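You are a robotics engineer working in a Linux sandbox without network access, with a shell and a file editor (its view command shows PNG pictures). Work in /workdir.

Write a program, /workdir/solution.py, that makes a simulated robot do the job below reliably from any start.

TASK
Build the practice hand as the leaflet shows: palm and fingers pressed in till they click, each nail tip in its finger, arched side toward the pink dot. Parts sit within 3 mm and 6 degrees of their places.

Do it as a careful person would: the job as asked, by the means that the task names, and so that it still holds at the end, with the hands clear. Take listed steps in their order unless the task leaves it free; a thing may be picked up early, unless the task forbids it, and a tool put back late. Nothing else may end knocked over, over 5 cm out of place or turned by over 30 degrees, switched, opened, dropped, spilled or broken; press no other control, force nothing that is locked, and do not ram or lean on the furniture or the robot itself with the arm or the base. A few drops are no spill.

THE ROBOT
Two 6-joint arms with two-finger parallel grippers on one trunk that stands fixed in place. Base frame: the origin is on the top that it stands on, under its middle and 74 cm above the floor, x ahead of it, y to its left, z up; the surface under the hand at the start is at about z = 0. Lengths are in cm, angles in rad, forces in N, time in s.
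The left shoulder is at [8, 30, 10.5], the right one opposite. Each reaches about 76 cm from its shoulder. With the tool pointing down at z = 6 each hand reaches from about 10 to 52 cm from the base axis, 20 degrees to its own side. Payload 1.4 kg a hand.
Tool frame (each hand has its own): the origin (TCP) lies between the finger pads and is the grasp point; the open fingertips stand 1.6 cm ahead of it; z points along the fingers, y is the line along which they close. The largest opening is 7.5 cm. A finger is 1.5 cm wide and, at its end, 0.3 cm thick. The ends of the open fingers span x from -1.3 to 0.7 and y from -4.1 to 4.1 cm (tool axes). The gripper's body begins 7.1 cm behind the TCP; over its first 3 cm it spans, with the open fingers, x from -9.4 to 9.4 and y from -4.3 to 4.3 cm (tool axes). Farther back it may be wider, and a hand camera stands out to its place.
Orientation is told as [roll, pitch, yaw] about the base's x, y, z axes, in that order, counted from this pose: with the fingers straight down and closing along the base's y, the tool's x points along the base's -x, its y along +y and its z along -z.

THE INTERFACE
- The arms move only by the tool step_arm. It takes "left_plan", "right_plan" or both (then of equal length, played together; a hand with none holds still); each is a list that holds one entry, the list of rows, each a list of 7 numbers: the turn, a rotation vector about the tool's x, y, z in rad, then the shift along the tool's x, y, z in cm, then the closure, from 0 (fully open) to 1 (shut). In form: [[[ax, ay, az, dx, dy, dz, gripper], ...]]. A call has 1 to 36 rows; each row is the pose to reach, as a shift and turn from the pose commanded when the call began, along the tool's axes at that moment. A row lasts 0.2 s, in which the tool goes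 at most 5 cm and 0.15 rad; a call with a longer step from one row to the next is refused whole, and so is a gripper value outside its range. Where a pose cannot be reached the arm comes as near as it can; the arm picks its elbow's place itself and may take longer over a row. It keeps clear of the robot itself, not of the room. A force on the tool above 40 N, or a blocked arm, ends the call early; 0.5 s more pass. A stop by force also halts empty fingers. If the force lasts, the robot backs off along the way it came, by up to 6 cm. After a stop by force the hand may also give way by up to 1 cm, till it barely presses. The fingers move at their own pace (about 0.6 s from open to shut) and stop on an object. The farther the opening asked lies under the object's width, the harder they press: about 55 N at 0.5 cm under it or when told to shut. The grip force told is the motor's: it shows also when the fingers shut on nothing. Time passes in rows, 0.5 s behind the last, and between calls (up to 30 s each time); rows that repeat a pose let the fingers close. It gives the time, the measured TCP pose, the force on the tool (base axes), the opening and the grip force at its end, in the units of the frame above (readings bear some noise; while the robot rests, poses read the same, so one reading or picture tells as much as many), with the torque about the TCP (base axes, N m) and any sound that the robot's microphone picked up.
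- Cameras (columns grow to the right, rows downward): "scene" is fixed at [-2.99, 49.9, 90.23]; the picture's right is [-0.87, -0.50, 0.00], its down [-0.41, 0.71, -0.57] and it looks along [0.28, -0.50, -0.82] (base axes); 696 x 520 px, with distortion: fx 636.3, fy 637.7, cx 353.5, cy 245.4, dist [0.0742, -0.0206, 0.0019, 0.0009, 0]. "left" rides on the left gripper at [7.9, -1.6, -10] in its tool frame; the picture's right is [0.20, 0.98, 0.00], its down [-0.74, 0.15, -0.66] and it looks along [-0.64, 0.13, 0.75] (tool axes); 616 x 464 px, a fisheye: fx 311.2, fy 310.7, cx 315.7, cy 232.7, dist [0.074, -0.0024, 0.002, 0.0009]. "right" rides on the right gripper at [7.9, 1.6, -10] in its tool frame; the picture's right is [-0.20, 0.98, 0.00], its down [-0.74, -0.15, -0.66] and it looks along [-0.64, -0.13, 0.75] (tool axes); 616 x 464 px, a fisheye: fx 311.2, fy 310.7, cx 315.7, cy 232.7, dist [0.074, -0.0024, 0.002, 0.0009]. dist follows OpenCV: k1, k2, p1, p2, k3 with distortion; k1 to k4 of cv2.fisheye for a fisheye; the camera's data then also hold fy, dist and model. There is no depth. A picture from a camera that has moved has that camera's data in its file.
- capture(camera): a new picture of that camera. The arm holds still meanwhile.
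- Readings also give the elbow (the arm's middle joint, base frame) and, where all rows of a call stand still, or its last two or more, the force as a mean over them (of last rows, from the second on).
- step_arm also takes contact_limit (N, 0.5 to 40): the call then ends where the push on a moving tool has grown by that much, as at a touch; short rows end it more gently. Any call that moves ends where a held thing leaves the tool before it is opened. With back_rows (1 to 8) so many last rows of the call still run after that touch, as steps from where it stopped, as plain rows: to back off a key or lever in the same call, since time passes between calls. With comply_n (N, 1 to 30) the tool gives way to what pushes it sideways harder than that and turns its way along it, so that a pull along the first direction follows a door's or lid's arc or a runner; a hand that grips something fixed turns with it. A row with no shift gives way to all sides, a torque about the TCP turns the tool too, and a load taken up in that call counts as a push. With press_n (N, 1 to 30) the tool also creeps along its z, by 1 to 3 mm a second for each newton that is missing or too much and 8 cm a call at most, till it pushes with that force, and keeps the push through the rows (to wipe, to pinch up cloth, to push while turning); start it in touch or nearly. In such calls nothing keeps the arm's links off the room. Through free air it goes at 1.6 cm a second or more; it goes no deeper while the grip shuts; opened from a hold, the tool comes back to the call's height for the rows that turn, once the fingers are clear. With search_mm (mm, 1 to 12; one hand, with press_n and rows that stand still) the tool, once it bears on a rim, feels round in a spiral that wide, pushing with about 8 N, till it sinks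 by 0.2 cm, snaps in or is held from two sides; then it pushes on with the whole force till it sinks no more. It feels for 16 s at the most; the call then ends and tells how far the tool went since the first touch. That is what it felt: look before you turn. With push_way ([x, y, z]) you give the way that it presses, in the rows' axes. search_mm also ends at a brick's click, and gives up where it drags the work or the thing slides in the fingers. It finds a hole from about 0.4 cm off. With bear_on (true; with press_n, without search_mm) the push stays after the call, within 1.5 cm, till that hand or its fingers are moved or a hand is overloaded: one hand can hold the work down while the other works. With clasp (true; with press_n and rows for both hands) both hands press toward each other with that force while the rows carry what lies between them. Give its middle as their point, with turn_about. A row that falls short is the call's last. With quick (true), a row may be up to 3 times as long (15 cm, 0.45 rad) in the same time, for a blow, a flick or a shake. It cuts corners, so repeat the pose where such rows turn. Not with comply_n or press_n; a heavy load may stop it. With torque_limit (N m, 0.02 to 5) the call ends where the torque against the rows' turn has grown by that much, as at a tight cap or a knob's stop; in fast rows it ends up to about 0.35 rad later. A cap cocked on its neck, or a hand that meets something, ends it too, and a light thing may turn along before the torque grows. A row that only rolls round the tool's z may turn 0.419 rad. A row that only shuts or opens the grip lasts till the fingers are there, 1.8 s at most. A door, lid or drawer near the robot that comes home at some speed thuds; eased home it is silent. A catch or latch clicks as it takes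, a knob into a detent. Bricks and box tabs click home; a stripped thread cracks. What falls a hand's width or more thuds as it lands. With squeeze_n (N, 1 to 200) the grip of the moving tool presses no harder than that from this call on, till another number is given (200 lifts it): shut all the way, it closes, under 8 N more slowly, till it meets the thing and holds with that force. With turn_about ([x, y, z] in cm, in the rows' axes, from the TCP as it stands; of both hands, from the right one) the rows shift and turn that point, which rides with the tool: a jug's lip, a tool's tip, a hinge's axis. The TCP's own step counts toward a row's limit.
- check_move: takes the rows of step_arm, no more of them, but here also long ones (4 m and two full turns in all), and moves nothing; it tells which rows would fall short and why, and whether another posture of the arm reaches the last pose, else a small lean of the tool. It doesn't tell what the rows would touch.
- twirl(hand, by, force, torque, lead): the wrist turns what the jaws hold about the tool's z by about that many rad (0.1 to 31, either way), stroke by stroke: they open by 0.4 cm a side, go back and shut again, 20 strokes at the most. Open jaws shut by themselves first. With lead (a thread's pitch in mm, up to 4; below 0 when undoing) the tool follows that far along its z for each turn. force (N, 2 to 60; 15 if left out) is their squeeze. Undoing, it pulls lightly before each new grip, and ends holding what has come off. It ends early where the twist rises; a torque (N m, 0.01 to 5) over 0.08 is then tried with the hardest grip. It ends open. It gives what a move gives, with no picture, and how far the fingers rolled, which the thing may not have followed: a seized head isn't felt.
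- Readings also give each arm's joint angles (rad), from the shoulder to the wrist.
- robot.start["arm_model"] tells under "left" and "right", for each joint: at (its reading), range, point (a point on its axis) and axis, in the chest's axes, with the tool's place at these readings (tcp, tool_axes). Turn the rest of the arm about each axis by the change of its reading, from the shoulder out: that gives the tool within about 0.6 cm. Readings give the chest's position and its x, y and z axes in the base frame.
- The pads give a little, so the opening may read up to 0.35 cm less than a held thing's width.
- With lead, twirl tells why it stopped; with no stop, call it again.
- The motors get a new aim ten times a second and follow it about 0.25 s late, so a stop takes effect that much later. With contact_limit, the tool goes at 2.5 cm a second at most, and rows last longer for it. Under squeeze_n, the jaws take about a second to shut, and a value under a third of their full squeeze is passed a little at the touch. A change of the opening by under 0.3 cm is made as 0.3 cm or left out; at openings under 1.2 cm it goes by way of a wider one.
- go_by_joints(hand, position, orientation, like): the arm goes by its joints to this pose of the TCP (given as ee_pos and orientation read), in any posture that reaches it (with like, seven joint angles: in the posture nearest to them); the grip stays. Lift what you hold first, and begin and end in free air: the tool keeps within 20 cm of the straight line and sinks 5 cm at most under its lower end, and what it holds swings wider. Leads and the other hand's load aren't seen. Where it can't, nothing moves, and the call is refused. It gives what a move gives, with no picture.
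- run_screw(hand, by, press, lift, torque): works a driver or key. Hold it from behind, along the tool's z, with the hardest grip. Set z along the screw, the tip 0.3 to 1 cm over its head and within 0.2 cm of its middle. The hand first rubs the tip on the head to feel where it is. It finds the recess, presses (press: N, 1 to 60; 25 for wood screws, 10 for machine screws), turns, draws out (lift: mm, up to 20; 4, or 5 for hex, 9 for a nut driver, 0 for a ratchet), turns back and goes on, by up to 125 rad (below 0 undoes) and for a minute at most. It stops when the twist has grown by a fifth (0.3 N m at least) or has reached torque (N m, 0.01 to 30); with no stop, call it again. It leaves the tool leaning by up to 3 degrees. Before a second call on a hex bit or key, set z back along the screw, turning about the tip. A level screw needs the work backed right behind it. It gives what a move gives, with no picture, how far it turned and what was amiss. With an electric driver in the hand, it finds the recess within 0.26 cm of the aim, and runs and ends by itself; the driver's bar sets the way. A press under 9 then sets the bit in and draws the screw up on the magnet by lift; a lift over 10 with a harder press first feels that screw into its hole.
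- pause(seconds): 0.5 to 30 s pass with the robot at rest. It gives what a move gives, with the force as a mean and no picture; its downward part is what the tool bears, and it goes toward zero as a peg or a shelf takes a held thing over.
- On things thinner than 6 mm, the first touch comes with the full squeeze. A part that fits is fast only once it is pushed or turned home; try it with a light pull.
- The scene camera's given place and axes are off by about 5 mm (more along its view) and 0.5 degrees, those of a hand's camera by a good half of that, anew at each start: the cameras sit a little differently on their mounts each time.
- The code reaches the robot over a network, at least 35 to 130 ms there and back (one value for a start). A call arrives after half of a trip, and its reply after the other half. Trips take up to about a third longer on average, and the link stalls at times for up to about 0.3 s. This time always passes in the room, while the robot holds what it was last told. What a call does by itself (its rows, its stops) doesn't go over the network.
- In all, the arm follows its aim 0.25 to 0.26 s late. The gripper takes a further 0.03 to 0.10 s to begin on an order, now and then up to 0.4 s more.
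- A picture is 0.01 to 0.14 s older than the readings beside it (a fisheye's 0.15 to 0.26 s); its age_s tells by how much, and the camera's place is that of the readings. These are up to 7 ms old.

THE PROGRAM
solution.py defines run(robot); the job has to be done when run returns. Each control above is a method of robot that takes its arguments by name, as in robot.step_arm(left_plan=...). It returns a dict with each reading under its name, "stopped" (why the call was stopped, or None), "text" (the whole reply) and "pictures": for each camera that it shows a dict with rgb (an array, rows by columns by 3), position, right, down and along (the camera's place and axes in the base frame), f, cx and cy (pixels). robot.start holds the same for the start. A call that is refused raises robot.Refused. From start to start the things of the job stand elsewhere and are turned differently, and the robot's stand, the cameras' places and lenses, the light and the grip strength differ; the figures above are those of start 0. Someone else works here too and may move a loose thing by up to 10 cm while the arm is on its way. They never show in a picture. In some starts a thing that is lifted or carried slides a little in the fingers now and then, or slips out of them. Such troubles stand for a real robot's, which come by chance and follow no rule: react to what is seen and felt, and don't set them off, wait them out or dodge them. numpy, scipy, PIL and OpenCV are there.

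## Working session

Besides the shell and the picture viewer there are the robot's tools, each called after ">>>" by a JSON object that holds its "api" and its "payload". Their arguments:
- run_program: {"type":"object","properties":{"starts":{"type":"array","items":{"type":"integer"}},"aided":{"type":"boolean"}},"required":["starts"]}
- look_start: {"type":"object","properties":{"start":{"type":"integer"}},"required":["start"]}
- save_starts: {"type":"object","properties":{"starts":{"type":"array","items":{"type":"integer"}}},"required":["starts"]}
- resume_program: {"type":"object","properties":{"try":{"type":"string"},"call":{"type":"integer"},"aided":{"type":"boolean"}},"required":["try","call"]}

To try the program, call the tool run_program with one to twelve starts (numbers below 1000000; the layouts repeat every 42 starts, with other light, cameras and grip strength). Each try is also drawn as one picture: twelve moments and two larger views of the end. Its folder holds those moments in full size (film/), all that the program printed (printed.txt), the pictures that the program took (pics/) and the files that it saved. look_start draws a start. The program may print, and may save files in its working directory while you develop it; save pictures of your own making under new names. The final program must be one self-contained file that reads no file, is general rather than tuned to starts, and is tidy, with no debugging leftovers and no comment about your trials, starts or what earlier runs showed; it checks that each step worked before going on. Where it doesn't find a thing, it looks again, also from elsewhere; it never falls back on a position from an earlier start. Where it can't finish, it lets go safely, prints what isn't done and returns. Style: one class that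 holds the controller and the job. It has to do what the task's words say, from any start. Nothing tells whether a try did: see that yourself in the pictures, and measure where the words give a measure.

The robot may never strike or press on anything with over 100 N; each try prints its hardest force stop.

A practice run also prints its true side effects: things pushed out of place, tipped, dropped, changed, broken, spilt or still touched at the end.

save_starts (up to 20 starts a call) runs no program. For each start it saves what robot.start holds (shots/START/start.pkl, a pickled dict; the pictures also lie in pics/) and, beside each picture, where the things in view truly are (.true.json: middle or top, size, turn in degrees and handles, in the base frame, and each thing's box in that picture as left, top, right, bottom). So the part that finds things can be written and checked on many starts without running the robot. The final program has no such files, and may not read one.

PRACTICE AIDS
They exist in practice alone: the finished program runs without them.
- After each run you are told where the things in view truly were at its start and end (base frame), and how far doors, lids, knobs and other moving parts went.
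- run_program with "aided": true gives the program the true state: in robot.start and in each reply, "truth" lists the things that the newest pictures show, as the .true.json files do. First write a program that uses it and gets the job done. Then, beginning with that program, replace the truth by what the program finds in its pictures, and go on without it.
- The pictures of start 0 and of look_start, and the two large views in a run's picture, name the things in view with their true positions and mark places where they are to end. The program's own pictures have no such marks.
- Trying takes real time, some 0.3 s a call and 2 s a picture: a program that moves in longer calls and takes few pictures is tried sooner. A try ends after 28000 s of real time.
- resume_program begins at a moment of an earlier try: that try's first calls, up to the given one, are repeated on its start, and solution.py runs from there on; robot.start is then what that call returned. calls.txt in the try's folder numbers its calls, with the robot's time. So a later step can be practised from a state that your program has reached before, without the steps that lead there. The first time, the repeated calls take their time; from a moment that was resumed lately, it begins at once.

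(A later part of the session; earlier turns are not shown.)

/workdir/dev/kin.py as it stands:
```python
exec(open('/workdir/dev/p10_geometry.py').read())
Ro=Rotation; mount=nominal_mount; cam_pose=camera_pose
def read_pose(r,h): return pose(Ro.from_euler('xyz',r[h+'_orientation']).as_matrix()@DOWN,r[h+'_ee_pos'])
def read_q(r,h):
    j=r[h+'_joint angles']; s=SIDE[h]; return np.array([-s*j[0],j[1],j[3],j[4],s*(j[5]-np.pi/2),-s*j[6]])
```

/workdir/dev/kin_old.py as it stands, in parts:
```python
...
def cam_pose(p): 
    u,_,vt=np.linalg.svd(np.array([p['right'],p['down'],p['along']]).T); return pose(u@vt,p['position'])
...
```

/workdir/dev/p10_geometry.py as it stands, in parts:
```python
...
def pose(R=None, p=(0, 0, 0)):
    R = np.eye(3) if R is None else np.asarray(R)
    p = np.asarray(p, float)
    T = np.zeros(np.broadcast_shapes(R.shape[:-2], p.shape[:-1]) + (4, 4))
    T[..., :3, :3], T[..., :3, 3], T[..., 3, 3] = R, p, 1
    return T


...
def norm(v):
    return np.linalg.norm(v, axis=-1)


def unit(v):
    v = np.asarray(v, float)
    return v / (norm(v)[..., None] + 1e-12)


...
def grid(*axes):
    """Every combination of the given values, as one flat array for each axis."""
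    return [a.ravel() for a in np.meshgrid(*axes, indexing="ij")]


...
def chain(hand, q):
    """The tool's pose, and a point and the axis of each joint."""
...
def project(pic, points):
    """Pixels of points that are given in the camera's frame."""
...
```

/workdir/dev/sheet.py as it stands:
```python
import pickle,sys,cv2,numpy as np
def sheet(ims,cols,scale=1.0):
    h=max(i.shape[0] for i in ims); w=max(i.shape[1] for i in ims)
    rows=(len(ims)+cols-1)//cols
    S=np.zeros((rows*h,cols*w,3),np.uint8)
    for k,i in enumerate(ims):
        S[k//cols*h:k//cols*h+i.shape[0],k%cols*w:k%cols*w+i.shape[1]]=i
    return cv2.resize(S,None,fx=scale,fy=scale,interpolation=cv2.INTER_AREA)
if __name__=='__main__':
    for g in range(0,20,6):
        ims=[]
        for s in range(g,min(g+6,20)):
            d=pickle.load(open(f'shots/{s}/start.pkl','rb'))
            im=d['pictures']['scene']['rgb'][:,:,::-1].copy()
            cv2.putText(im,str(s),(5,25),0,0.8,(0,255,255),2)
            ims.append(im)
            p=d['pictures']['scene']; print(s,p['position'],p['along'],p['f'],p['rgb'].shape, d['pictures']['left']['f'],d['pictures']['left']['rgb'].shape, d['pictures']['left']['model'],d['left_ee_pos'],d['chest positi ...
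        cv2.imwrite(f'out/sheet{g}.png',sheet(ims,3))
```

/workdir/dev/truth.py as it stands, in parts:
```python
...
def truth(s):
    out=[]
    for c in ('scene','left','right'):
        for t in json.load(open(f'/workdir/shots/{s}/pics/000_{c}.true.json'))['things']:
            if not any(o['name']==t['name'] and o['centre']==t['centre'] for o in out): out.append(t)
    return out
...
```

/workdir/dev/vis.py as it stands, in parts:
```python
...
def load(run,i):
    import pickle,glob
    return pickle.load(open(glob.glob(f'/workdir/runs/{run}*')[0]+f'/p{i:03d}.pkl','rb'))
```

View /workdir/start0/pics/000_scene.png

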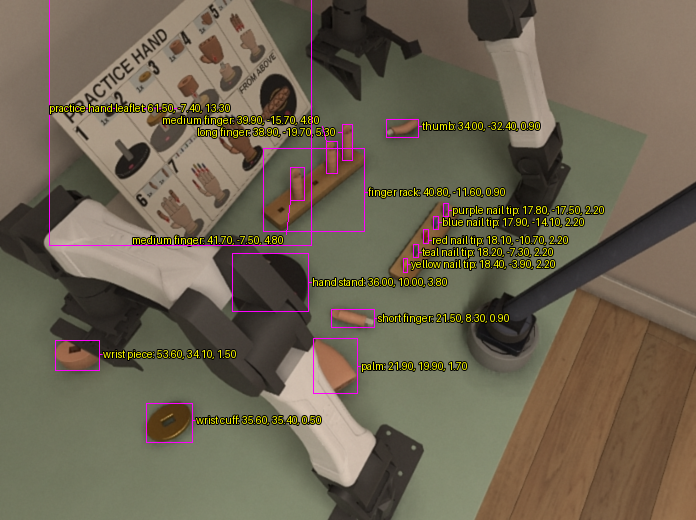

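```bash
cd /workdir/dev; cat truth.py vs.py vz.py s1.py g2.py e3.py; python -c "
from truth import *
import json
t=truth(0)
for k,v in t.items(): print(k,v)
"; ls ../runs; ls ../shots/0 ../shots/0/pics
```

```text
import json,glob
def truth(s):
    out=[]
    for c in ('scene','left','right'):
        for t in json.load(open(f'/workdir/shots/{s}/pics/000_{c}.true.json'))['things']:
            if not any(o['name']==t['name'] and o['centre']==t['centre'] for o in out): out.append(t)
    return out
if __name__=='__main__':
    names=set()
    T={s:truth(s) for s in list(range(45))+[84,85]}
    for s in T:
        for t in T[s]: names.add(t['name'])
    print(names)
    for n in ['hand stand','palm','thumb','short finger','wrist cuff','wrist piece','finger rack','tip rack','practice hand leaflet']:
        print(n)
        print('; '.join(f"{s}:{t['centre'][0]:.0f},{t['centre'][1]:.0f},y{t['yaw']:.0f},t{t['tilt']}" for s in T for t in T[s] if t['name']==n))
        print(set(tuple(t['size']) for s in T for t in T[s] if t['name']==n))
import sys,pickle,cv2,glob,numpy as np
from sheet import sheet
# vs.py run ids [cols] [crop x0 y0 x1 y1] [scale]
run=sys.argv[1]; ids=[int(x) for x in sys.argv[2].split(',')]; cols=int(sys.argv[3]) if len(sys.argv)>3 else 3
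crop=[int(x) for x in sys.argv[4].split(',')] if len(sys.argv)>4 else None; sc=float(sys.argv[5]) if len(sys.argv)>5 else 1
ims=[]
for i in ids:
    p=pickle.load(open(glob.glob(f'/workdir/runs/{run}*')[0]+f'/p{i:03d}.pkl','rb')); im=p['rgb'][:,:,::-1]
    if p['model']=='fisheye': im=im[::-1,::-1]
    if crop: im=im[crop[1]:crop[3],crop[0]:crop[2]]
    im=cv2.resize(im,None,fx=sc,fy=sc,interpolation=cv2.INTER_CUBIC)
    im=(255*(im/255.)**0.75).astype(np.uint8)
    cv2.putText(im,f"{i} {p['tag']}",(5,18),0,0.55,(0,255,255),1); ims.append(im)
cv2.imwrite('/workdir/out/a.png',sheet(ims,cols))
import sys,pickle,cv2,glob,numpy as np
from sheet import sheet
# vz.py size scale cols run:id:x:y ...   (x,y in flipped picture)
n=int(sys.argv[1]); sc=float(sys.argv[2]); cols=int(sys.argv[3]); ims=[]
for a in sys.argv[4:]:
    run,i,x,y=a.split(':'); x=int(x);y=int(y)
    p=pickle.load(open(glob.glob(f'/workdir/runs/{run}*')[0]+f'/p{int(i):03d}.pkl','rb')); im=p['rgb'][:,:,::-1]
    if p['model']=='fisheye': im=im[::-1,::-1]
    im=cv2.getRectSubPix(np.ascontiguousarray(im),(n,n),(x-.5,y-.5))
    im=cv2.resize(im,None,fx=sc,fy=sc,interpolation=cv2.INTER_CUBIC)
    im=(255*(im/255.)**0.75).astype(np.uint8)
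    cv2.putText(im,f"{i} {p['tag']}",(5,18),0,0.55,(0,255,255),1); ims.append(im)
cv2.imwrite('/workdir/out/a.png',sheet(ims,cols))
from models import *
from sheet import sheet
import pickle
np.set_printoptions(precision=3,suppress=True,linewidth=200)
origin=node(np.eye(4)); S=stand(); G=gripper(7.5); data=[]
for run,pos in(('008_start4',(36,5,0)),('008_start29',(36,5,0))):
    SN=node(pose(rz(-np.pi/2),pos))
    M={}
    for h,ids in(('left',(1,3)),('right',(2,4))):
        cam=node(mount(h),0.25,0.003); fit([(load(run,i),cam,[(gripper(w),origin,1)]) for i,w in zip(ids,(7.5,3.8))],(16,8,4,2)); M[h]=cam['T']; print(h,cam['T'][:3,3])
    for i in range(7,51):
        p=load(run,i); h=p['cam']; Tr=read_pose(p['reading'],h)
        if i in(7,8,9,10,29,30,31): print(p['position']-(Tr@mount(h))[:3,3])
        cam=node(Tr@M[h],1.5,0.08); v=(p,cam,[(S,SN,1),(moved(G,inv(M[h])),cam,0)])
        shift_search(v); obs=fit([v],(14,8,4,2)); data.append(dict(run=run,i=i,h=h,p=p,cam=cam,SN=SN,M=M[h],w=obs[0]['w'].mean()))
print(np.array([d['w'] for d in data]).round(2))
good=[d for d in data if d['w']>0.6]
for d in good: d['G']=moved(G,inv(d['M']))
par,views,obs=shape_fit(lambda p:{'s':stand(p)},dict(P_STAND),lambda M:[(d['p'],d['cam'],[(M['s'],d['SN'],1),(d['G'],d['cam'],0)]) for d in good],rounds=(6,4,3,2,2),fixed=('r','c'))
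cv2.imwrite('../out/a.png',sheet([draw(v,obs,400) for v in views[::8]][:8],4))
pickle.dump([dict(run=d['run'],h=d['h'],i=d['i'],cam=d['cam']['T'],M=d['M'],reading=d['p']['reading']) for d in good],open('cams.pkl','wb'))
from vis import *
from sheet import sheet
import pickle
np.set_printoptions(precision=3,suppress=True,linewidth=200)
par=dict(zt=1.117,xt0=-0.56,xt1=0.8,it=-0.05,ot=0.18, zk=-1.59,ok=0.65, zs=-5.0,os=2.03, xb0=-5.6,xb1=0.9,ib=0.16,w75=7.5,w38=3.8)
def jaw(p,s):
    R=[]
    for z,o in((p['zt'],p['ot']),(p['zk'],p['ok']),(p['zs'],p['os'])):
        t=(p['zt']-z)/(p['zt']-p['zs']); x0=p['xt0']+t*(p['xb0']-p['xt0']); x1=p['xt1']+t*(p['xb1']-p['xt1']); i=p['it']+t*(p['ib']-p['it'])
        R.append([[x1,s*i,z],[x1,s*o,z],[x0,s*(i+0.3),z],[x0,s*i,z]])
    m=paint(loft(R,9),0); m['tone'][(m['V'][m['E'],2].max(1)<p['zs']+0.01)]=-1
    return m
body=paint(loft([rect(5,5.5,-6.25,-4.0),rect(5,5.5,-12,-4.0)]),0)
pics=[];cams=[]
for run in('008_start3','008_start4','008_start29'):
    for h,ids in(('left',(1,3,5)),('right',(2,4,6))):
        cam=node(mount(h),0.2,0.004); cams.append((h,cam,None))
        for i,w in zip(ids,('w75','w38',0)):
            p=load(run,i); pics.append((p,cam,w,h,run))
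for s in range(42):
    d=pickle.load(open(f'../shots/{s}/start.pkl','rb'))
    for h in SIDE:
        cam=node(mount(h),0.2,0.004); pics.append((d['pictures'][h],cam,'w75',h,s)); cams.append((h,cam,(inv(read_pose(d,h))@cam_pose(d['pictures'][h]))[:3,3]))
origin=node(np.eye(4))
def make(p):
    return {(w,s):moved(jaw(p,s),pose(None,[0,s*p.get(w,0)/2,0])) for w in ('w75','w38',0) for s in(-1,1)}
def views_of(M): return [(p,cam,[(M[w,1],origin,int(w!=0)),(M[w,-1],origin,int(w!=0)),(body,origin,0)]) for p,cam,w,_,_ in pics]
import sys
par,views,obs=shape_fit(make,par,views_of,rounds=(16,12,8,6,4,3,2,2),prior=1.0,fixed=['zs']+sys.argv[1:],gap=3)
for h in SIDE:
    X=np.array([np.r_[c['T'][:3,3],twist(inv(mount(h))@c['T'])[3:]] for hh,c,r in cams if hh==h and r is not None]); Rp=np.array([r for hh,c,r in cams if hh==h and r is not None])
    print(h,X.mean(0),X.std(0),'rep',Rp.mean(0),Rp.std(0),[np.corrcoef(X[:,k],Rp[:,k])[0,1].round(2) for k in range(3)])
from models import *
import pickle
from scipy.optimize import least_squares
np.set_printoptions(precision=1,suppress=True,linewidth=200)
D=pickle.load(open('cams.pkl','rb'))
for run in('008_start4','008_start29'):
  for h in SIDE:
    d=[x for x in D if x['run']==run and x['h']==h]; Q=np.array([read_q(x['reading'],h) for x in d]); G=weight_torque(h,Q); E=np.array([x['reading']['cmd'][h] for x in d])-Q; Cm=np.array([x['cam'] for x in d])
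    def res(x,mode):
        q=Q+x[:6]+x[12:18]*G+x[18:24]*[0,np.sign(E),E*100,np.tanh(E/0.004)][mode]
        B=pose(None,shoulder(h)); C=B@nudge(x[24:30])@inv(B)@fk(h,q)@mount(h)@nudge(x[6:12]); S=pose(None,[36,5,4]); e=twist(inv(S)@C@inv(Cm)@S)*[1,1,1,12,12,12]
        return np.r_[np.ravel(e),x[6:12]*[.1,.1,.1,5,5,5],x[12:18]*[10,10,10,3,3,3],x[18:24]*5,x[24:30]*[.05,.05,.05,1,1,1],x[:6]*.5]
    for mode in range(4):
        r=least_squares(res,np.zeros(30),args=(mode,),loss='soft_l1',f_scale=0.1); e=r.fun[:len(d)*6].reshape(-1,6); mad=lambda e:np.mean(abs(e),0)*1.25
        print(run,h,mode,'res',mad(e[:,:3])*10,mad(e[:,3:])*83,'c',r.x[12:18]*1000,'dir',r.x[18:24]*1000)
L=pickle.load(open('../runs/006_start10/log.pkl','rb'))
for r in L[39:47]: print(r['left_ee_pos'],r['left_orientation'],r['left_joint angles'])
002_start1
005_start0
006_start10
006_start3
007_start3
008_start29
008_start3
008_start4
../shots/0:
pics
start.pkl

../shots/0/pics:
000_left.json
000_left.png
000_left.true.json
000_right.json
000_right.png
000_right.true.json
000_scene.json
000_scene.png
000_scene.true.jsonTraceback (most recent call last):
  File "<string>", line 5, in <module>
    for k,v in t.items(): print(k,v)
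               ^^^^^^^
AttributeError: 'list' object has no attribute 'items'
```

```bash
cd /workdir/dev; python -c "
from truth import *
for t in truth(0): print(t)
"; cat ../runs/007_start3/printed.txt | head -30; python vs.py 007_start3 1,2,3,4,5,6,7,8,9 3
```

```text
{'name': 'wrist cuff', 'centre': [35.6, 35.4, 0.5], 'size': [6.4, 4.8, 1.0], 'yaw': -117.0, 'tilt': 0, 'foot_top_z': [0.0, 1.0], 'box': [146, 403, 192, 442]}
{'name': 'wrist piece', 'centre': [53.6, 34.1, 1.5], 'size': [5.6, 4.0, 3.0], 'yaw': 43.0, 'tilt': 0, 'foot_top_z': [0.0, 3.0], 'box': [55, 340, 99, 370]}
{'name': 'yellow nail tip', 'centre': [18.4, -3.9, 2.2], 'size': [1.2, 0.3, 3.5], 'yaw': -92.0, 'tilt': 0, 'foot_top_z': [0.4, 3.9], 'box': [403, 258, 407, 272]}
{'name': 'purple nail tip', 'centre': [17.8, -17.5, 2.2], 'size': [1.2, 0.3, 3.5], 'yaw': -92.0, 'tilt': 0, 'foot_top_z': [0.4, 3.9], 'box': [443, 203, 448, 216]}
{'name': 'teal nail tip', 'centre': [18.2, -7.3, 2.2], 'size': [1.2, 0.3, 3.5], 'yaw': -92.0, 'tilt': 0, 'foot_top_z': [0.4, 3.9], 'box': [413, 244, 418, 257]}
{'name': 'blue nail tip', 'centre': [17.9, -14.1, 2.2], 'size': [1.2, 0.3, 3.5], 'yaw': -92.0, 'tilt': 0, 'foot_top_z': [0.4, 3.9], 'box': [433, 216, 438, 229]}
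{'name': 'red nail tip', 'centre': [18.1, -10.7, 2.2], 'size': [1.2, 0.3, 3.5], 'yaw': -92.0, 'tilt': 0, 'foot_top_z': [0.4, 3.9], 'box': [423, 229, 428, 243]}
{'name': 'palm', 'centre': [21.9, 19.9, 1.7], 'size': [11.6, 4.0, 8.0], 'yaw': -116.0, 'tilt': 94, 'foot_top_z': [-0.6, 4.0], 'box': [313, 338, 357, 393]}
{'name': 'long finger', 'centre': [38.9, -19.7, 5.3], 'size': [1.8, 1.8, 9.4], 'yaw': -103.0, 'tilt': 0, 'foot_top_z': [0.6, 10.0], 'box': [342, 124, 352, 160]}
{'name': 'medium finger', 'centre': [41.7, -7.5, 4.8], 'size': [1.8, 1.8, 8.3], 'yaw': -103.0, 'tilt': 0, 'foot_top_z': [0.6, 8.9], 'box': [290, 167, 304, 200]}
{'name': 'medium finger', 'centre': [39.9, -15.7, 4.8], 'size': [1.8, 1.8, 8.3], 'yaw': -103.0, 'tilt': 0, 'foot_top_z': [0.6, 8.9], 'box': [326, 141, 337, 173]}
{'name': 'short finger', 'centre': [21.5, 8.3, 0.9], 'size': [1.8, 1.8, 6.8], 'yaw': -76.0, 'tilt': 90, 'foot_top_z': [-0.1, 1.9], 'box': [331, 309, 374, 327]}
{'name': 'thumb', 'centre': [34.0, -32.4, 0.9], 'size': [2.9, 1.8, 6.8], 'yaw': -21.0, 'tilt': 86, 'foot_top_z': [-0.5, 2.3], 'box': [386, 119, 418, 137]}
{'name': 'finger rack', 'centre': [40.8, -11.6, 0.9], 'size': [21.6, 4.8, 1.8], 'yaw': -103.0, 'tilt': 0, 'foot_top_z': [0.0, 1.8], 'box': [263, 148, 364, 231]}
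{'name': 'hand stand', 'centre': [36.0, 10.0, 3.8], 'size': [12.4, 12.4, 7.5], 'yaw': -90.0, 'tilt': 0, 'foot_top_z': [0.0, 7.5], 'box': [232, 253, 308, 311]}
{'name': 'practice hand leaflet', 'centre': [61.5, -7.4, 13.3], 'size': [42.0, 19.3, 26.5], 'yaw': -88.0, 'tilt': 0, 'foot_top_z': [0.0, 26.5], 'box': [49, -33, 311, 245]}
no palm 18 30 0
no palm 18 25 45
no palm 18 25 -45
no thumb 17 50 0
no thumb 17 30 0
no short 18 50 0
no short 18 30 0
no nails 16 30 0
no nails 16 30 -40
```

View /workdir/out/a.png

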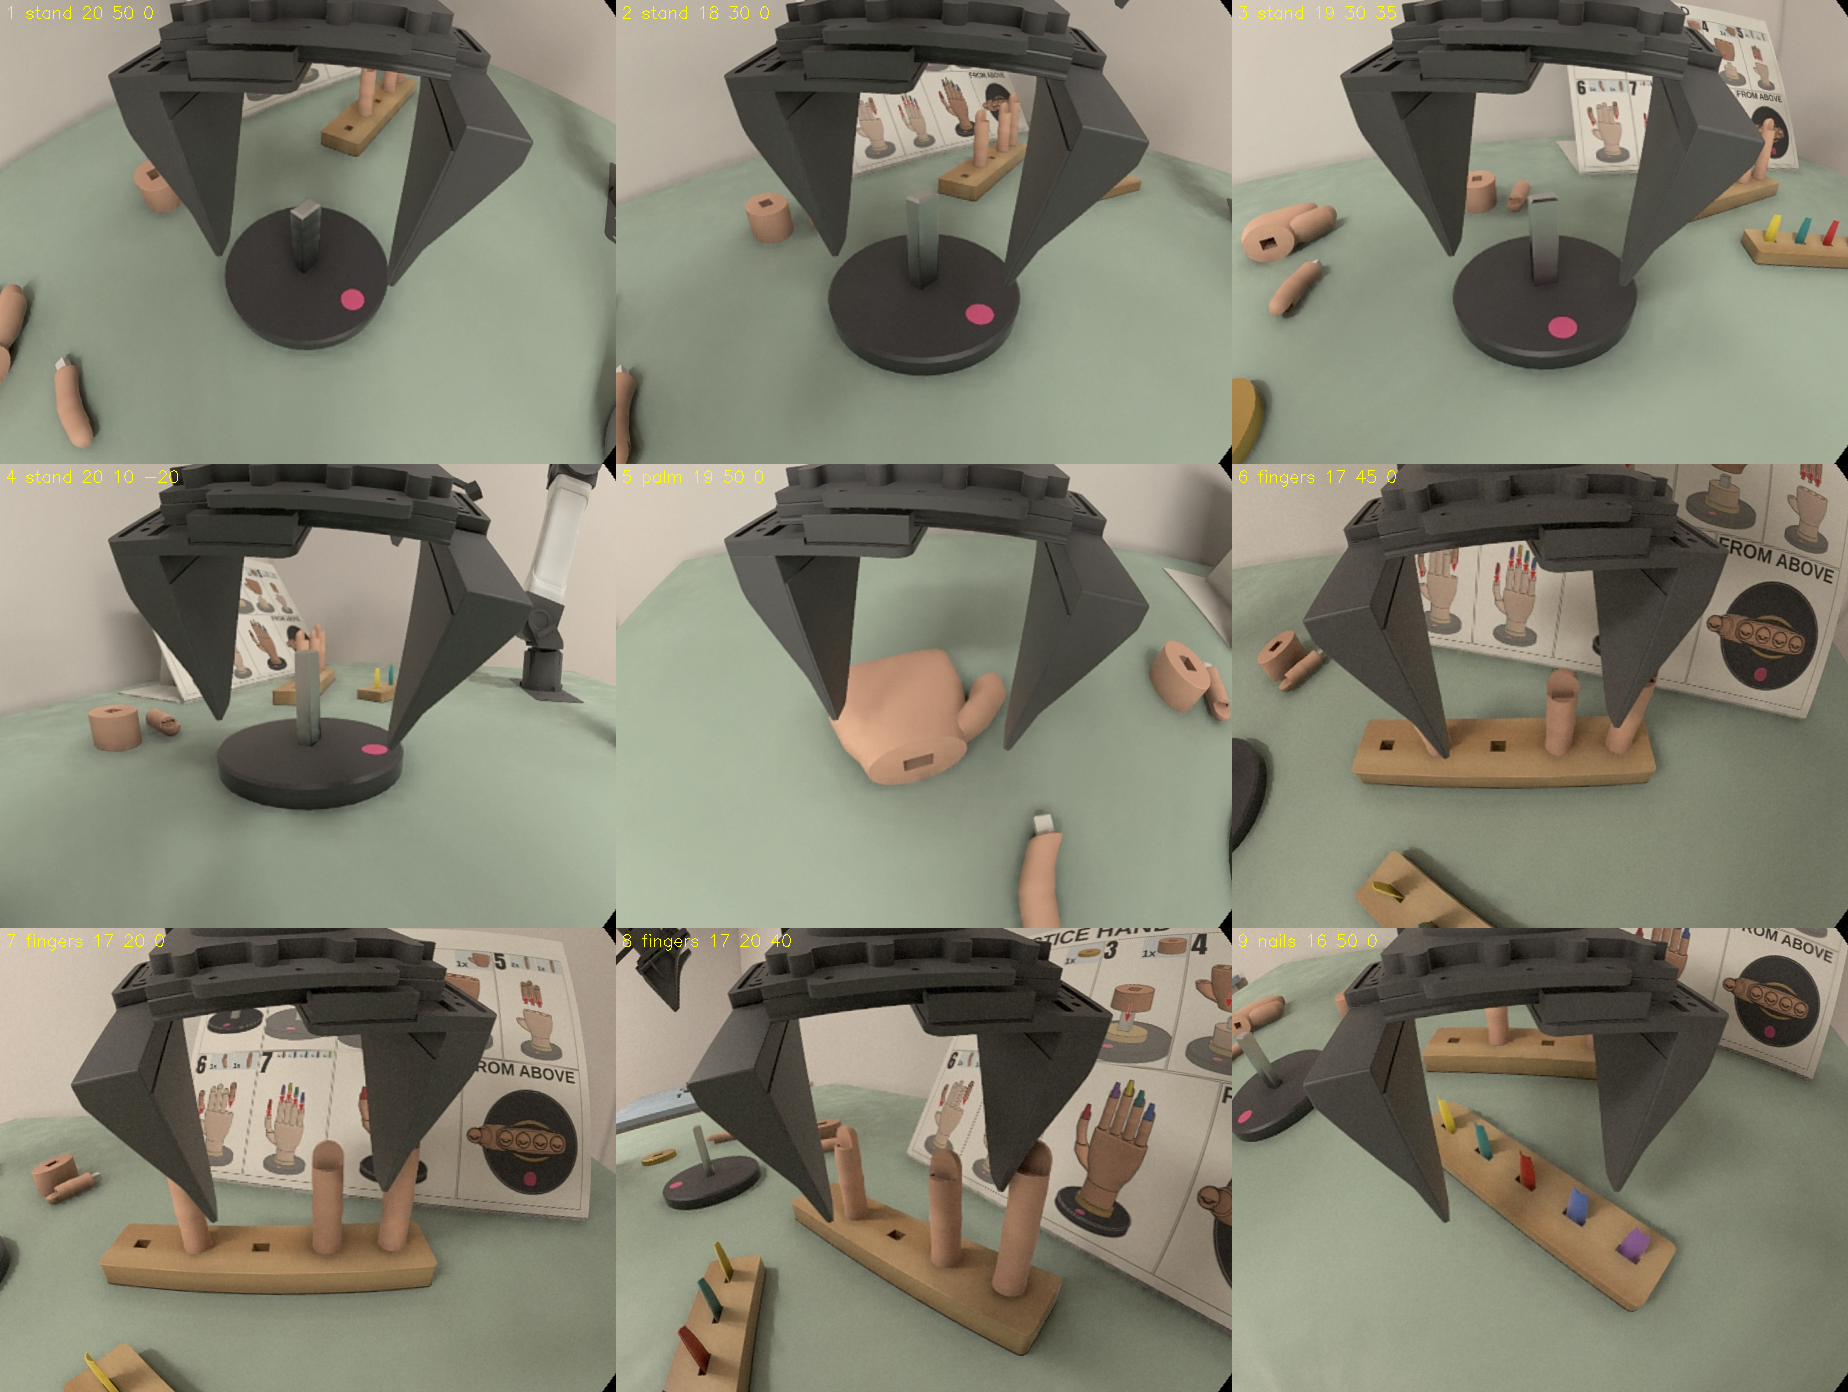

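```bash
cd /workdir/dev; ls ../runs/008_start4/*.pkl | tail -12; python vs.py 008_start4 51,53,55,57,59,52 3
```

```text
../runs/008_start4/p048.pkl
../runs/008_start4/p049.pkl
../runs/008_start4/p050.pkl
../runs/008_start4/p051.pkl
../runs/008_start4/p052.pkl
../runs/008_start4/p053.pkl
../runs/008_start4/p054.pkl
../runs/008_start4/p055.pkl
../runs/008_start4/p056.pkl
../runs/008_start4/p057.pkl
../runs/008_start4/p058.pkl
../runs/008_start4/truth.pklTraceback (most recent call last):
  File "/workdir/dev/vs.py", line 8, in <module>
    p=pickle.load(open(glob.glob(f'/workdir/runs/{run}*')[0]+f'/p{i:03d}.pkl','rb')); im=p['rgb'][:,:,::-1]
                  ~~~~^^^^^^^^^^^^^^^^^^^^^^^^^^^^^^^^^^^^^^^^^^^^^^^^^^^^^^^^^^^^^
FileNotFoundError: [Errno 2] No such file or directory: '/workdir/runs/008_start4/p059.pkl'
```

View /workdir/out/a.png

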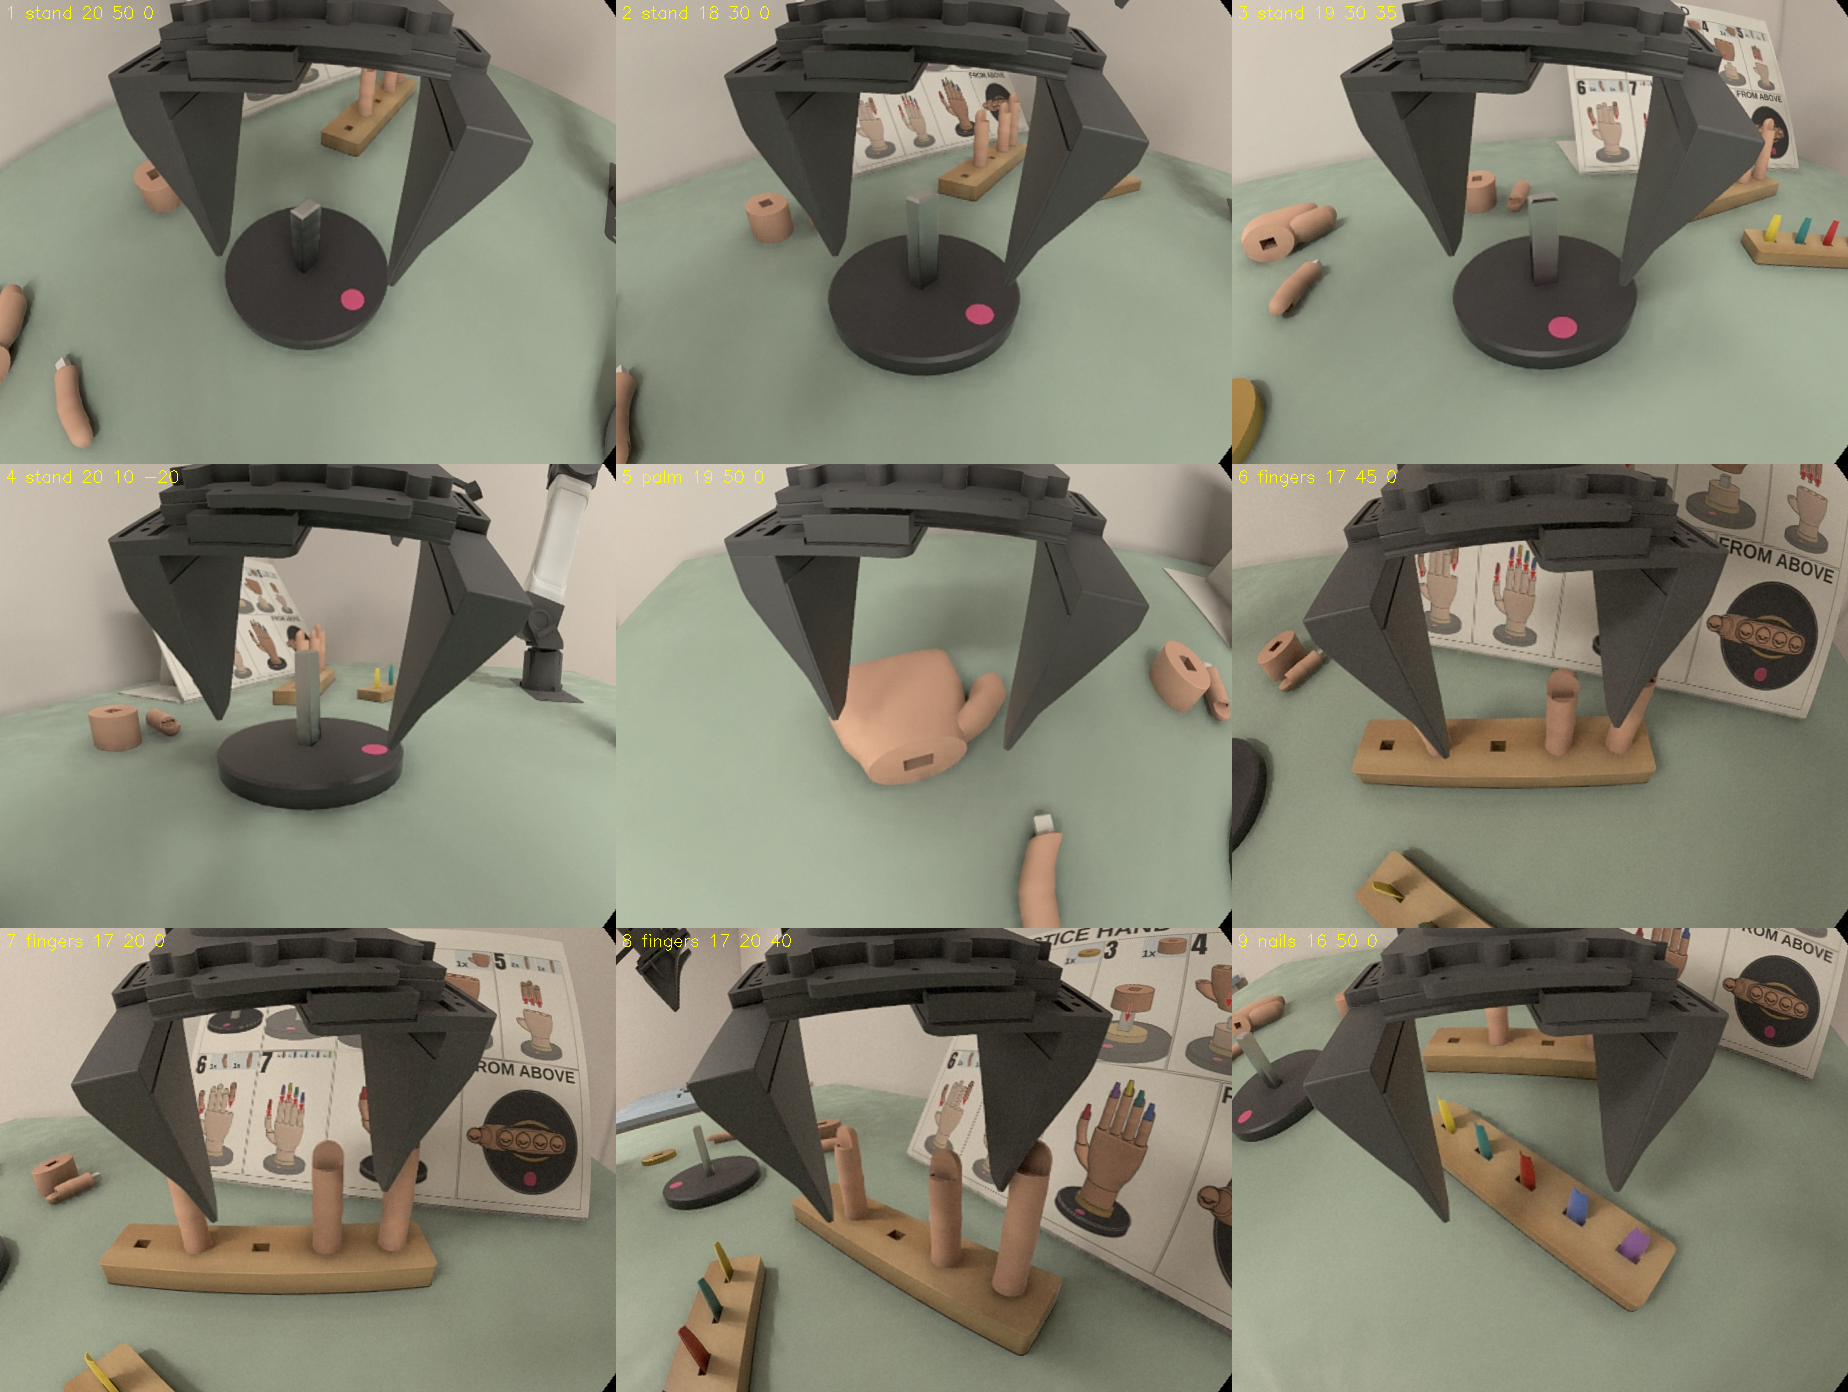

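```bash
cd /workdir/dev; python vs.py 008_start4 51,53,55,57,52,56 3
```

```text
(no output)
```

View /workdir/out/a.png

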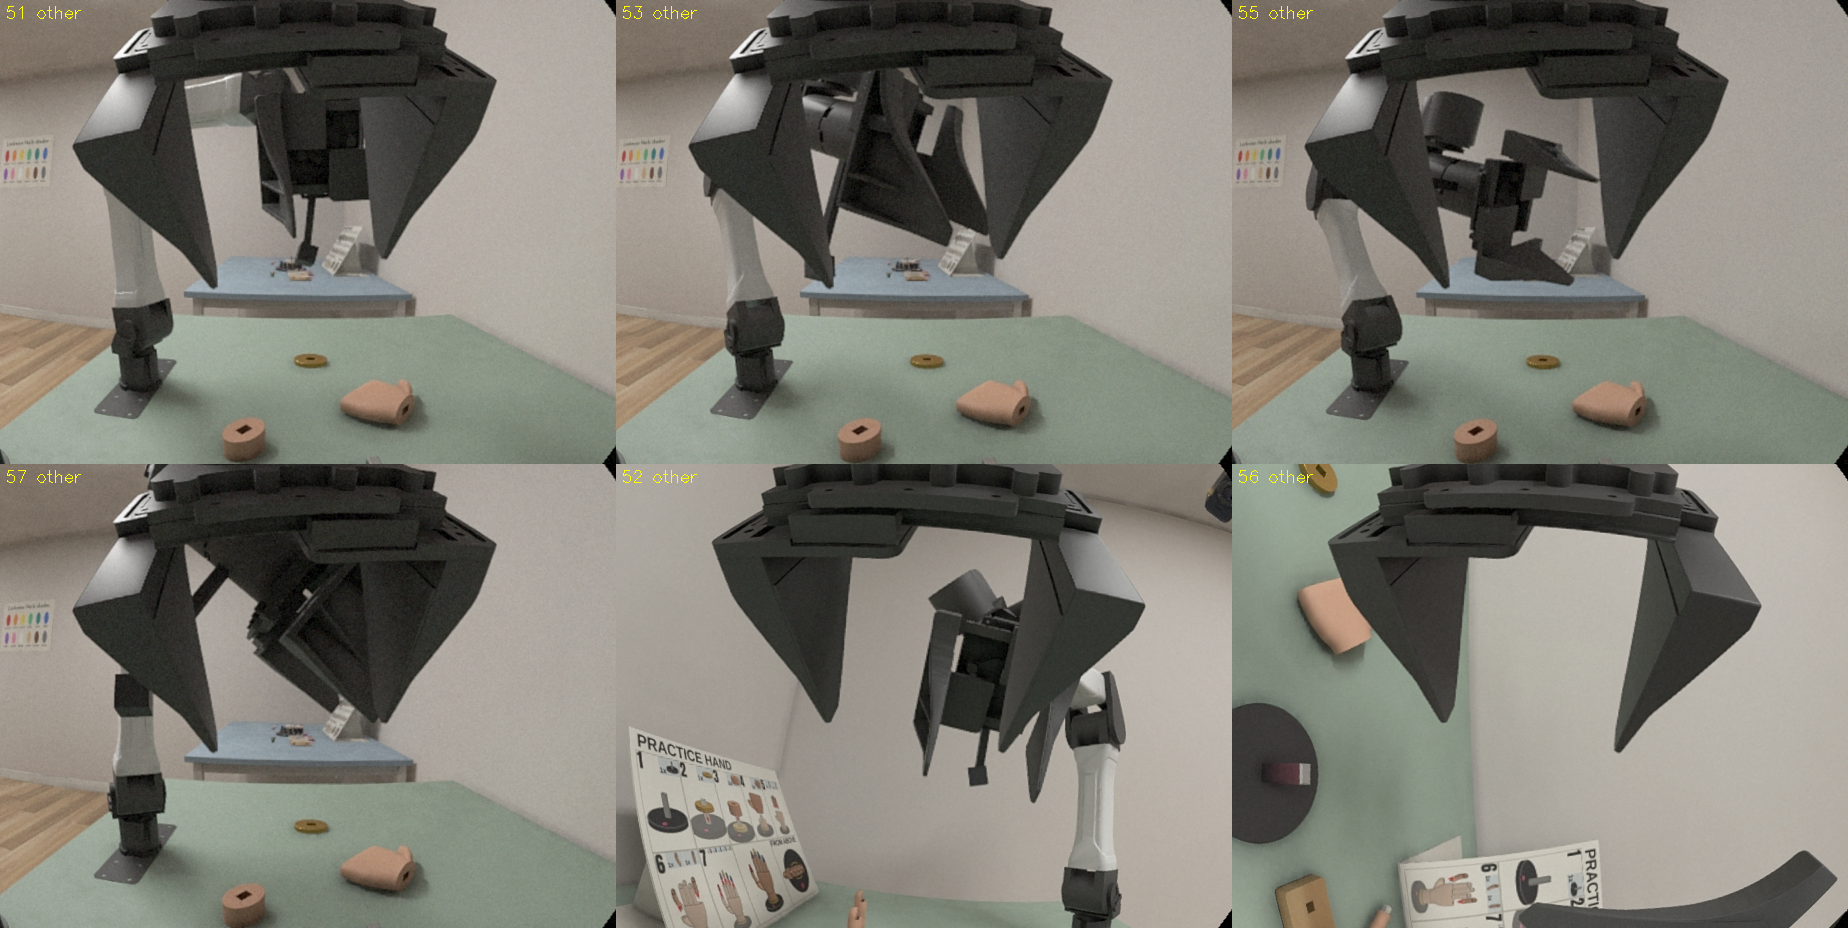

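```bash
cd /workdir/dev
cat > p40_space.py <<'EOF'

# ---------------------------------------------------------------- free space
# The robot and what it holds are balls (rows of x, y, z, radius); the room is prisms.


def prism(half, centre=(0, 0, 0), radius=0.0, R=None):
    """A box whose upright edges are rounded."""
    return SimpleNamespace(T=pose(R, centre), half=np.array(half, float), radius=radius)


def placed(prisms, T):
    return [SimpleNamespace(T=T @ s.T, half=s.half, radius=s.radius) for s in prisms]


def distance(solid, points):
    p = abs((points - solid.T[:3, 3]) @ solid.T[:3, :3]) - solid.half
    x, y, z = p[..., 0] + solid.radius, p[..., 1] + solid.radius, p[..., 2]
    flat = np.hypot(np.maximum(x, 0), np.maximum(y, 0)) + np.minimum(np.maximum(x, y), 0) - solid.radius
    return np.hypot(np.maximum(flat, 0), np.maximum(z, 0)) + np.minimum(np.maximum(flat, z), 0)


def filled(prisms):
    """Balls that roughly fill the given prisms."""
    balls = []
    for s in prisms:
        r = s.half.min()
        axes = [np.linspace(r - h, h - r, 1 + int(np.ceil(1.5 * (h - r) / max(r, 0.4)))) for h in s.half]
        points = app(s.T, np.stack(grid(*axes), -1))
        balls.append(np.c_[points, np.maximum(-distance(s, points), 0.1)])
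    return np.vstack(balls)


def carried(T, balls):
    points = app(T, balls[:, :3])
    return np.concatenate([points, np.broadcast_to(balls[:, 3:], points.shape[:-1] + (1,))], -1)


def jaw_balls(opening):
    balls = []
    for z, low, inner, outer, count in ((1.3, -0.7, 0, 0.3, 3), (0.5, -1.45, 0, 0.45, 3),
                                        (-0.4, -2.2, 0.05, 0.6, 4), (-1.4, -3.1, 0.1, 0.85, 4),
                                        (-2.8, -4.3, 0.2, 1.4, 4), (-4.4, -5.8, 0.25, 2.1, 4),
                                        (-6.4, -7.5, 0.3, 2.8, 3)):
        r = (outer - inner) / 2
        balls += [[x, side * (opening / 2 + inner + r), z, r]
                  for x in np.linspace(low + r, 0.7 - r, count) for side in (-1, 1)]
    return np.array(balls)


def gripper_balls(hand, opening):
    body = [[x, y, -8.7, 2.4] for x in (-7, -4.3, -1.4) for y in (-3, 0, 3)]
    motor = [[-4.4, 0, -12.5, 3.6], [-4.4, 0, -16.6, 3.8]]
    camera = [[x, -0.2 * x * SIDE[hand], -10.8, r] for x, r in ((2.5, 1.2), (5, 1.2), (8.3, 2.0))]
    return np.vstack([jaw_balls(opening), body, motor, camera])


def link_balls(hand, q):
    _, p, axes = chain(hand, q)
    upper, elbow, pitch, wrist = (p[..., k, :] for k in (1, 2, 3, 4))
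    along = unit(pitch - elbow)
    crook = elbow + 1.4 * along + 5.8 * np.cross(along, axes[..., 2, :])
    centres = ([upper + (elbow - upper) * t for t in (0, 0.2, 0.4, 0.6, 0.8, 1)]
               + [crook + (pitch - crook) * t for t in (0.05, 0.25, 0.45, 0.65, 0.83, 1)]
               + [wrist + 5.5 * axes[..., 4, :], (pitch + wrist) / 2 + 4 * axes[..., 4, :]])
    radii = [5.5, 4.5, 4, 4, 4.5, 5.2, 4.5, 4, 3.6, 3.6, 3.8, 4.2, 4, 3.2]
    centres = np.stack(centres, -2)
    return np.concatenate([centres, np.broadcast_to(np.c_[radii], centres.shape[:-1] + (1,))], -1)


def gap_to_prisms(balls, prisms, far=6.0):
    """The least gap for each set of balls, told exactly where it is under `far`."""
    flat = balls.reshape(-1, 4)
    gaps = np.full(len(flat), far)
    low = flat[:, 2] - flat[:, 3]
    for s in prisms:
        extent = abs(s.T[:3, :3]) @ s.half + far
        k = np.flatnonzero(low < s.T[2, 3] + extent[2])
        k = k[(abs(flat[k, :2] - s.T[:2, 3]) - flat[k, 3:] < extent[:2]).all(1)]
        gaps[k] = np.minimum(gaps[k], distance(s, flat[k, :3]) - flat[k, 3])
    return gaps.reshape(balls.shape[:-1]).min(-1)


def gap_to_balls(balls, others, far=6.0):
    flat = balls.reshape(-1, 4)
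    gaps = np.full(len(flat), far)
    for ball in others:
        k = np.flatnonzero(abs(flat[:, 1] - ball[1]) - flat[:, 3] < ball[3] + far)
        gaps[k] = np.minimum(gaps[k], norm(flat[k, :3] - ball[:3]) - flat[k, 3] - ball[3])
    return gaps.reshape(balls.shape[:-1]).min(-1)


def gap_to_table(balls):
    return (balls[..., 2] - balls[..., 3]).min(-1)


FIXTURES = [prism((5.5, 5.5, 4.5), (0, 0, 4.5), 5.5),
            prism((2.5, 2.5, 50), (-9.5, 0, 53), 2.5, ry(-0.2)),
            prism((4, 10.5, 0.3), (6, 30, 0.3)), prism((4, 10.5, 0.3), (6, -30, 0.3)),
            prism((100, 10, 100), (40, -63, 50)), prism((10, 100, 100), (88, 0, 50))]


def between(a, b, step=0.05):
    """Joint angles along the straight way from a to b, without a."""
    count = max(int(np.ceil(abs(b - a).max() / step)), 1)
    return a + (b - a) * np.arange(1, count + 1)[:, None] / count


def find_route(start, goal, room, rests, rng, wanted=3.0):
    """Corners of a way through joint space; room(q) tells the gap that postures leave."""
    ends = np.array([start, goal])
    at_ends = np.minimum(room(ends), wanted) - 0.25

    def free(a, b):
        q = between(a, b, 0.04)
        need = np.minimum(at_ends + 6 * abs(q[:, None] - ends).max(-1), wanted).min(-1)
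        return (room(q[::4]) >= need[::4]).all() and (room(q) >= need).all()

    if free(start, goal):
        return [goal]
    weights = np.array([1, 1, 1, 0.5, 0.5, 0.3])
    trees = [[(start, [])], [(goal, [])]]
    for spread in (0.0, 0.2, 0.35, 0.5, 0.7, 1.0):
        seeds = np.vstack([rests, ends, ends.mean(0)])
        vias = np.array(rests) if spread == 0 else (
            seeds[rng.integers(len(seeds), size=150)] + rng.normal(0, spread, (150, 6)) * [0.6, 0.6, 0.6, 1, 1, 1])
        vias = np.clip(vias, LOW + 0.05, HIGH - 0.05)
        vias = vias[room(vias) >= wanted]
        for via in vias[np.argsort(norm((vias[:, None] - ends) * weights).sum(1))][:16]:
            ways = []
            for tree in trees:
                near = sorted(tree[1:], key=lambda knot: norm((knot[0] - via) * weights))[:2]
                way = next((path + [via] for q, path in tree[:1] + near if free(q, via)), None)
                if way:
                    tree.append((via, way))
                    ways.append(way)
            if len(ways) == 2:
                return ways[0] + ways[1][-2::-1] + [goal]
    return None
EOF
cat > c1.py <<'EOF'
from vis import *
from sheet import sheet
import pickle
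exec(open('p40_space.py').read())
ims=[]
def over(p,B,C=None,sc=1.3):
    im=cv2.resize((255*(p['rgb'][:,:,::-1]/255.)**0.6).astype(np.uint8),None,fx=sc,fy=sc)
    P=app(inv(cam_pose(p) if C is None else C),B[:,:3]); uv=project(p,P)
    for a,b,r in zip(uv,P,B[:,3]):
        if b[2]>3: cv2.circle(im,tuple((a*sc).astype(int)),int(sc*p['f']*r/norm(b)),(0,255,255),1,cv2.LINE_AA)
    return im
for s in (0,5,11,17):
    d=pickle.load(open(f'../shots/{s}/start.pkl','rb'))
    B=np.vstack([np.vstack([link_balls(h,read_q(d,h)),carried(read_pose(d,h),gripper_balls(h,7.5))]) for h in SIDE]+[filled(FIXTURES[:2])])
    ims.append(over(d['pictures']['scene'],B))
cv2.imwrite('../out/a.png',sheet(ims,2))
EOF
python c1.py
```

```text
(no output)
```

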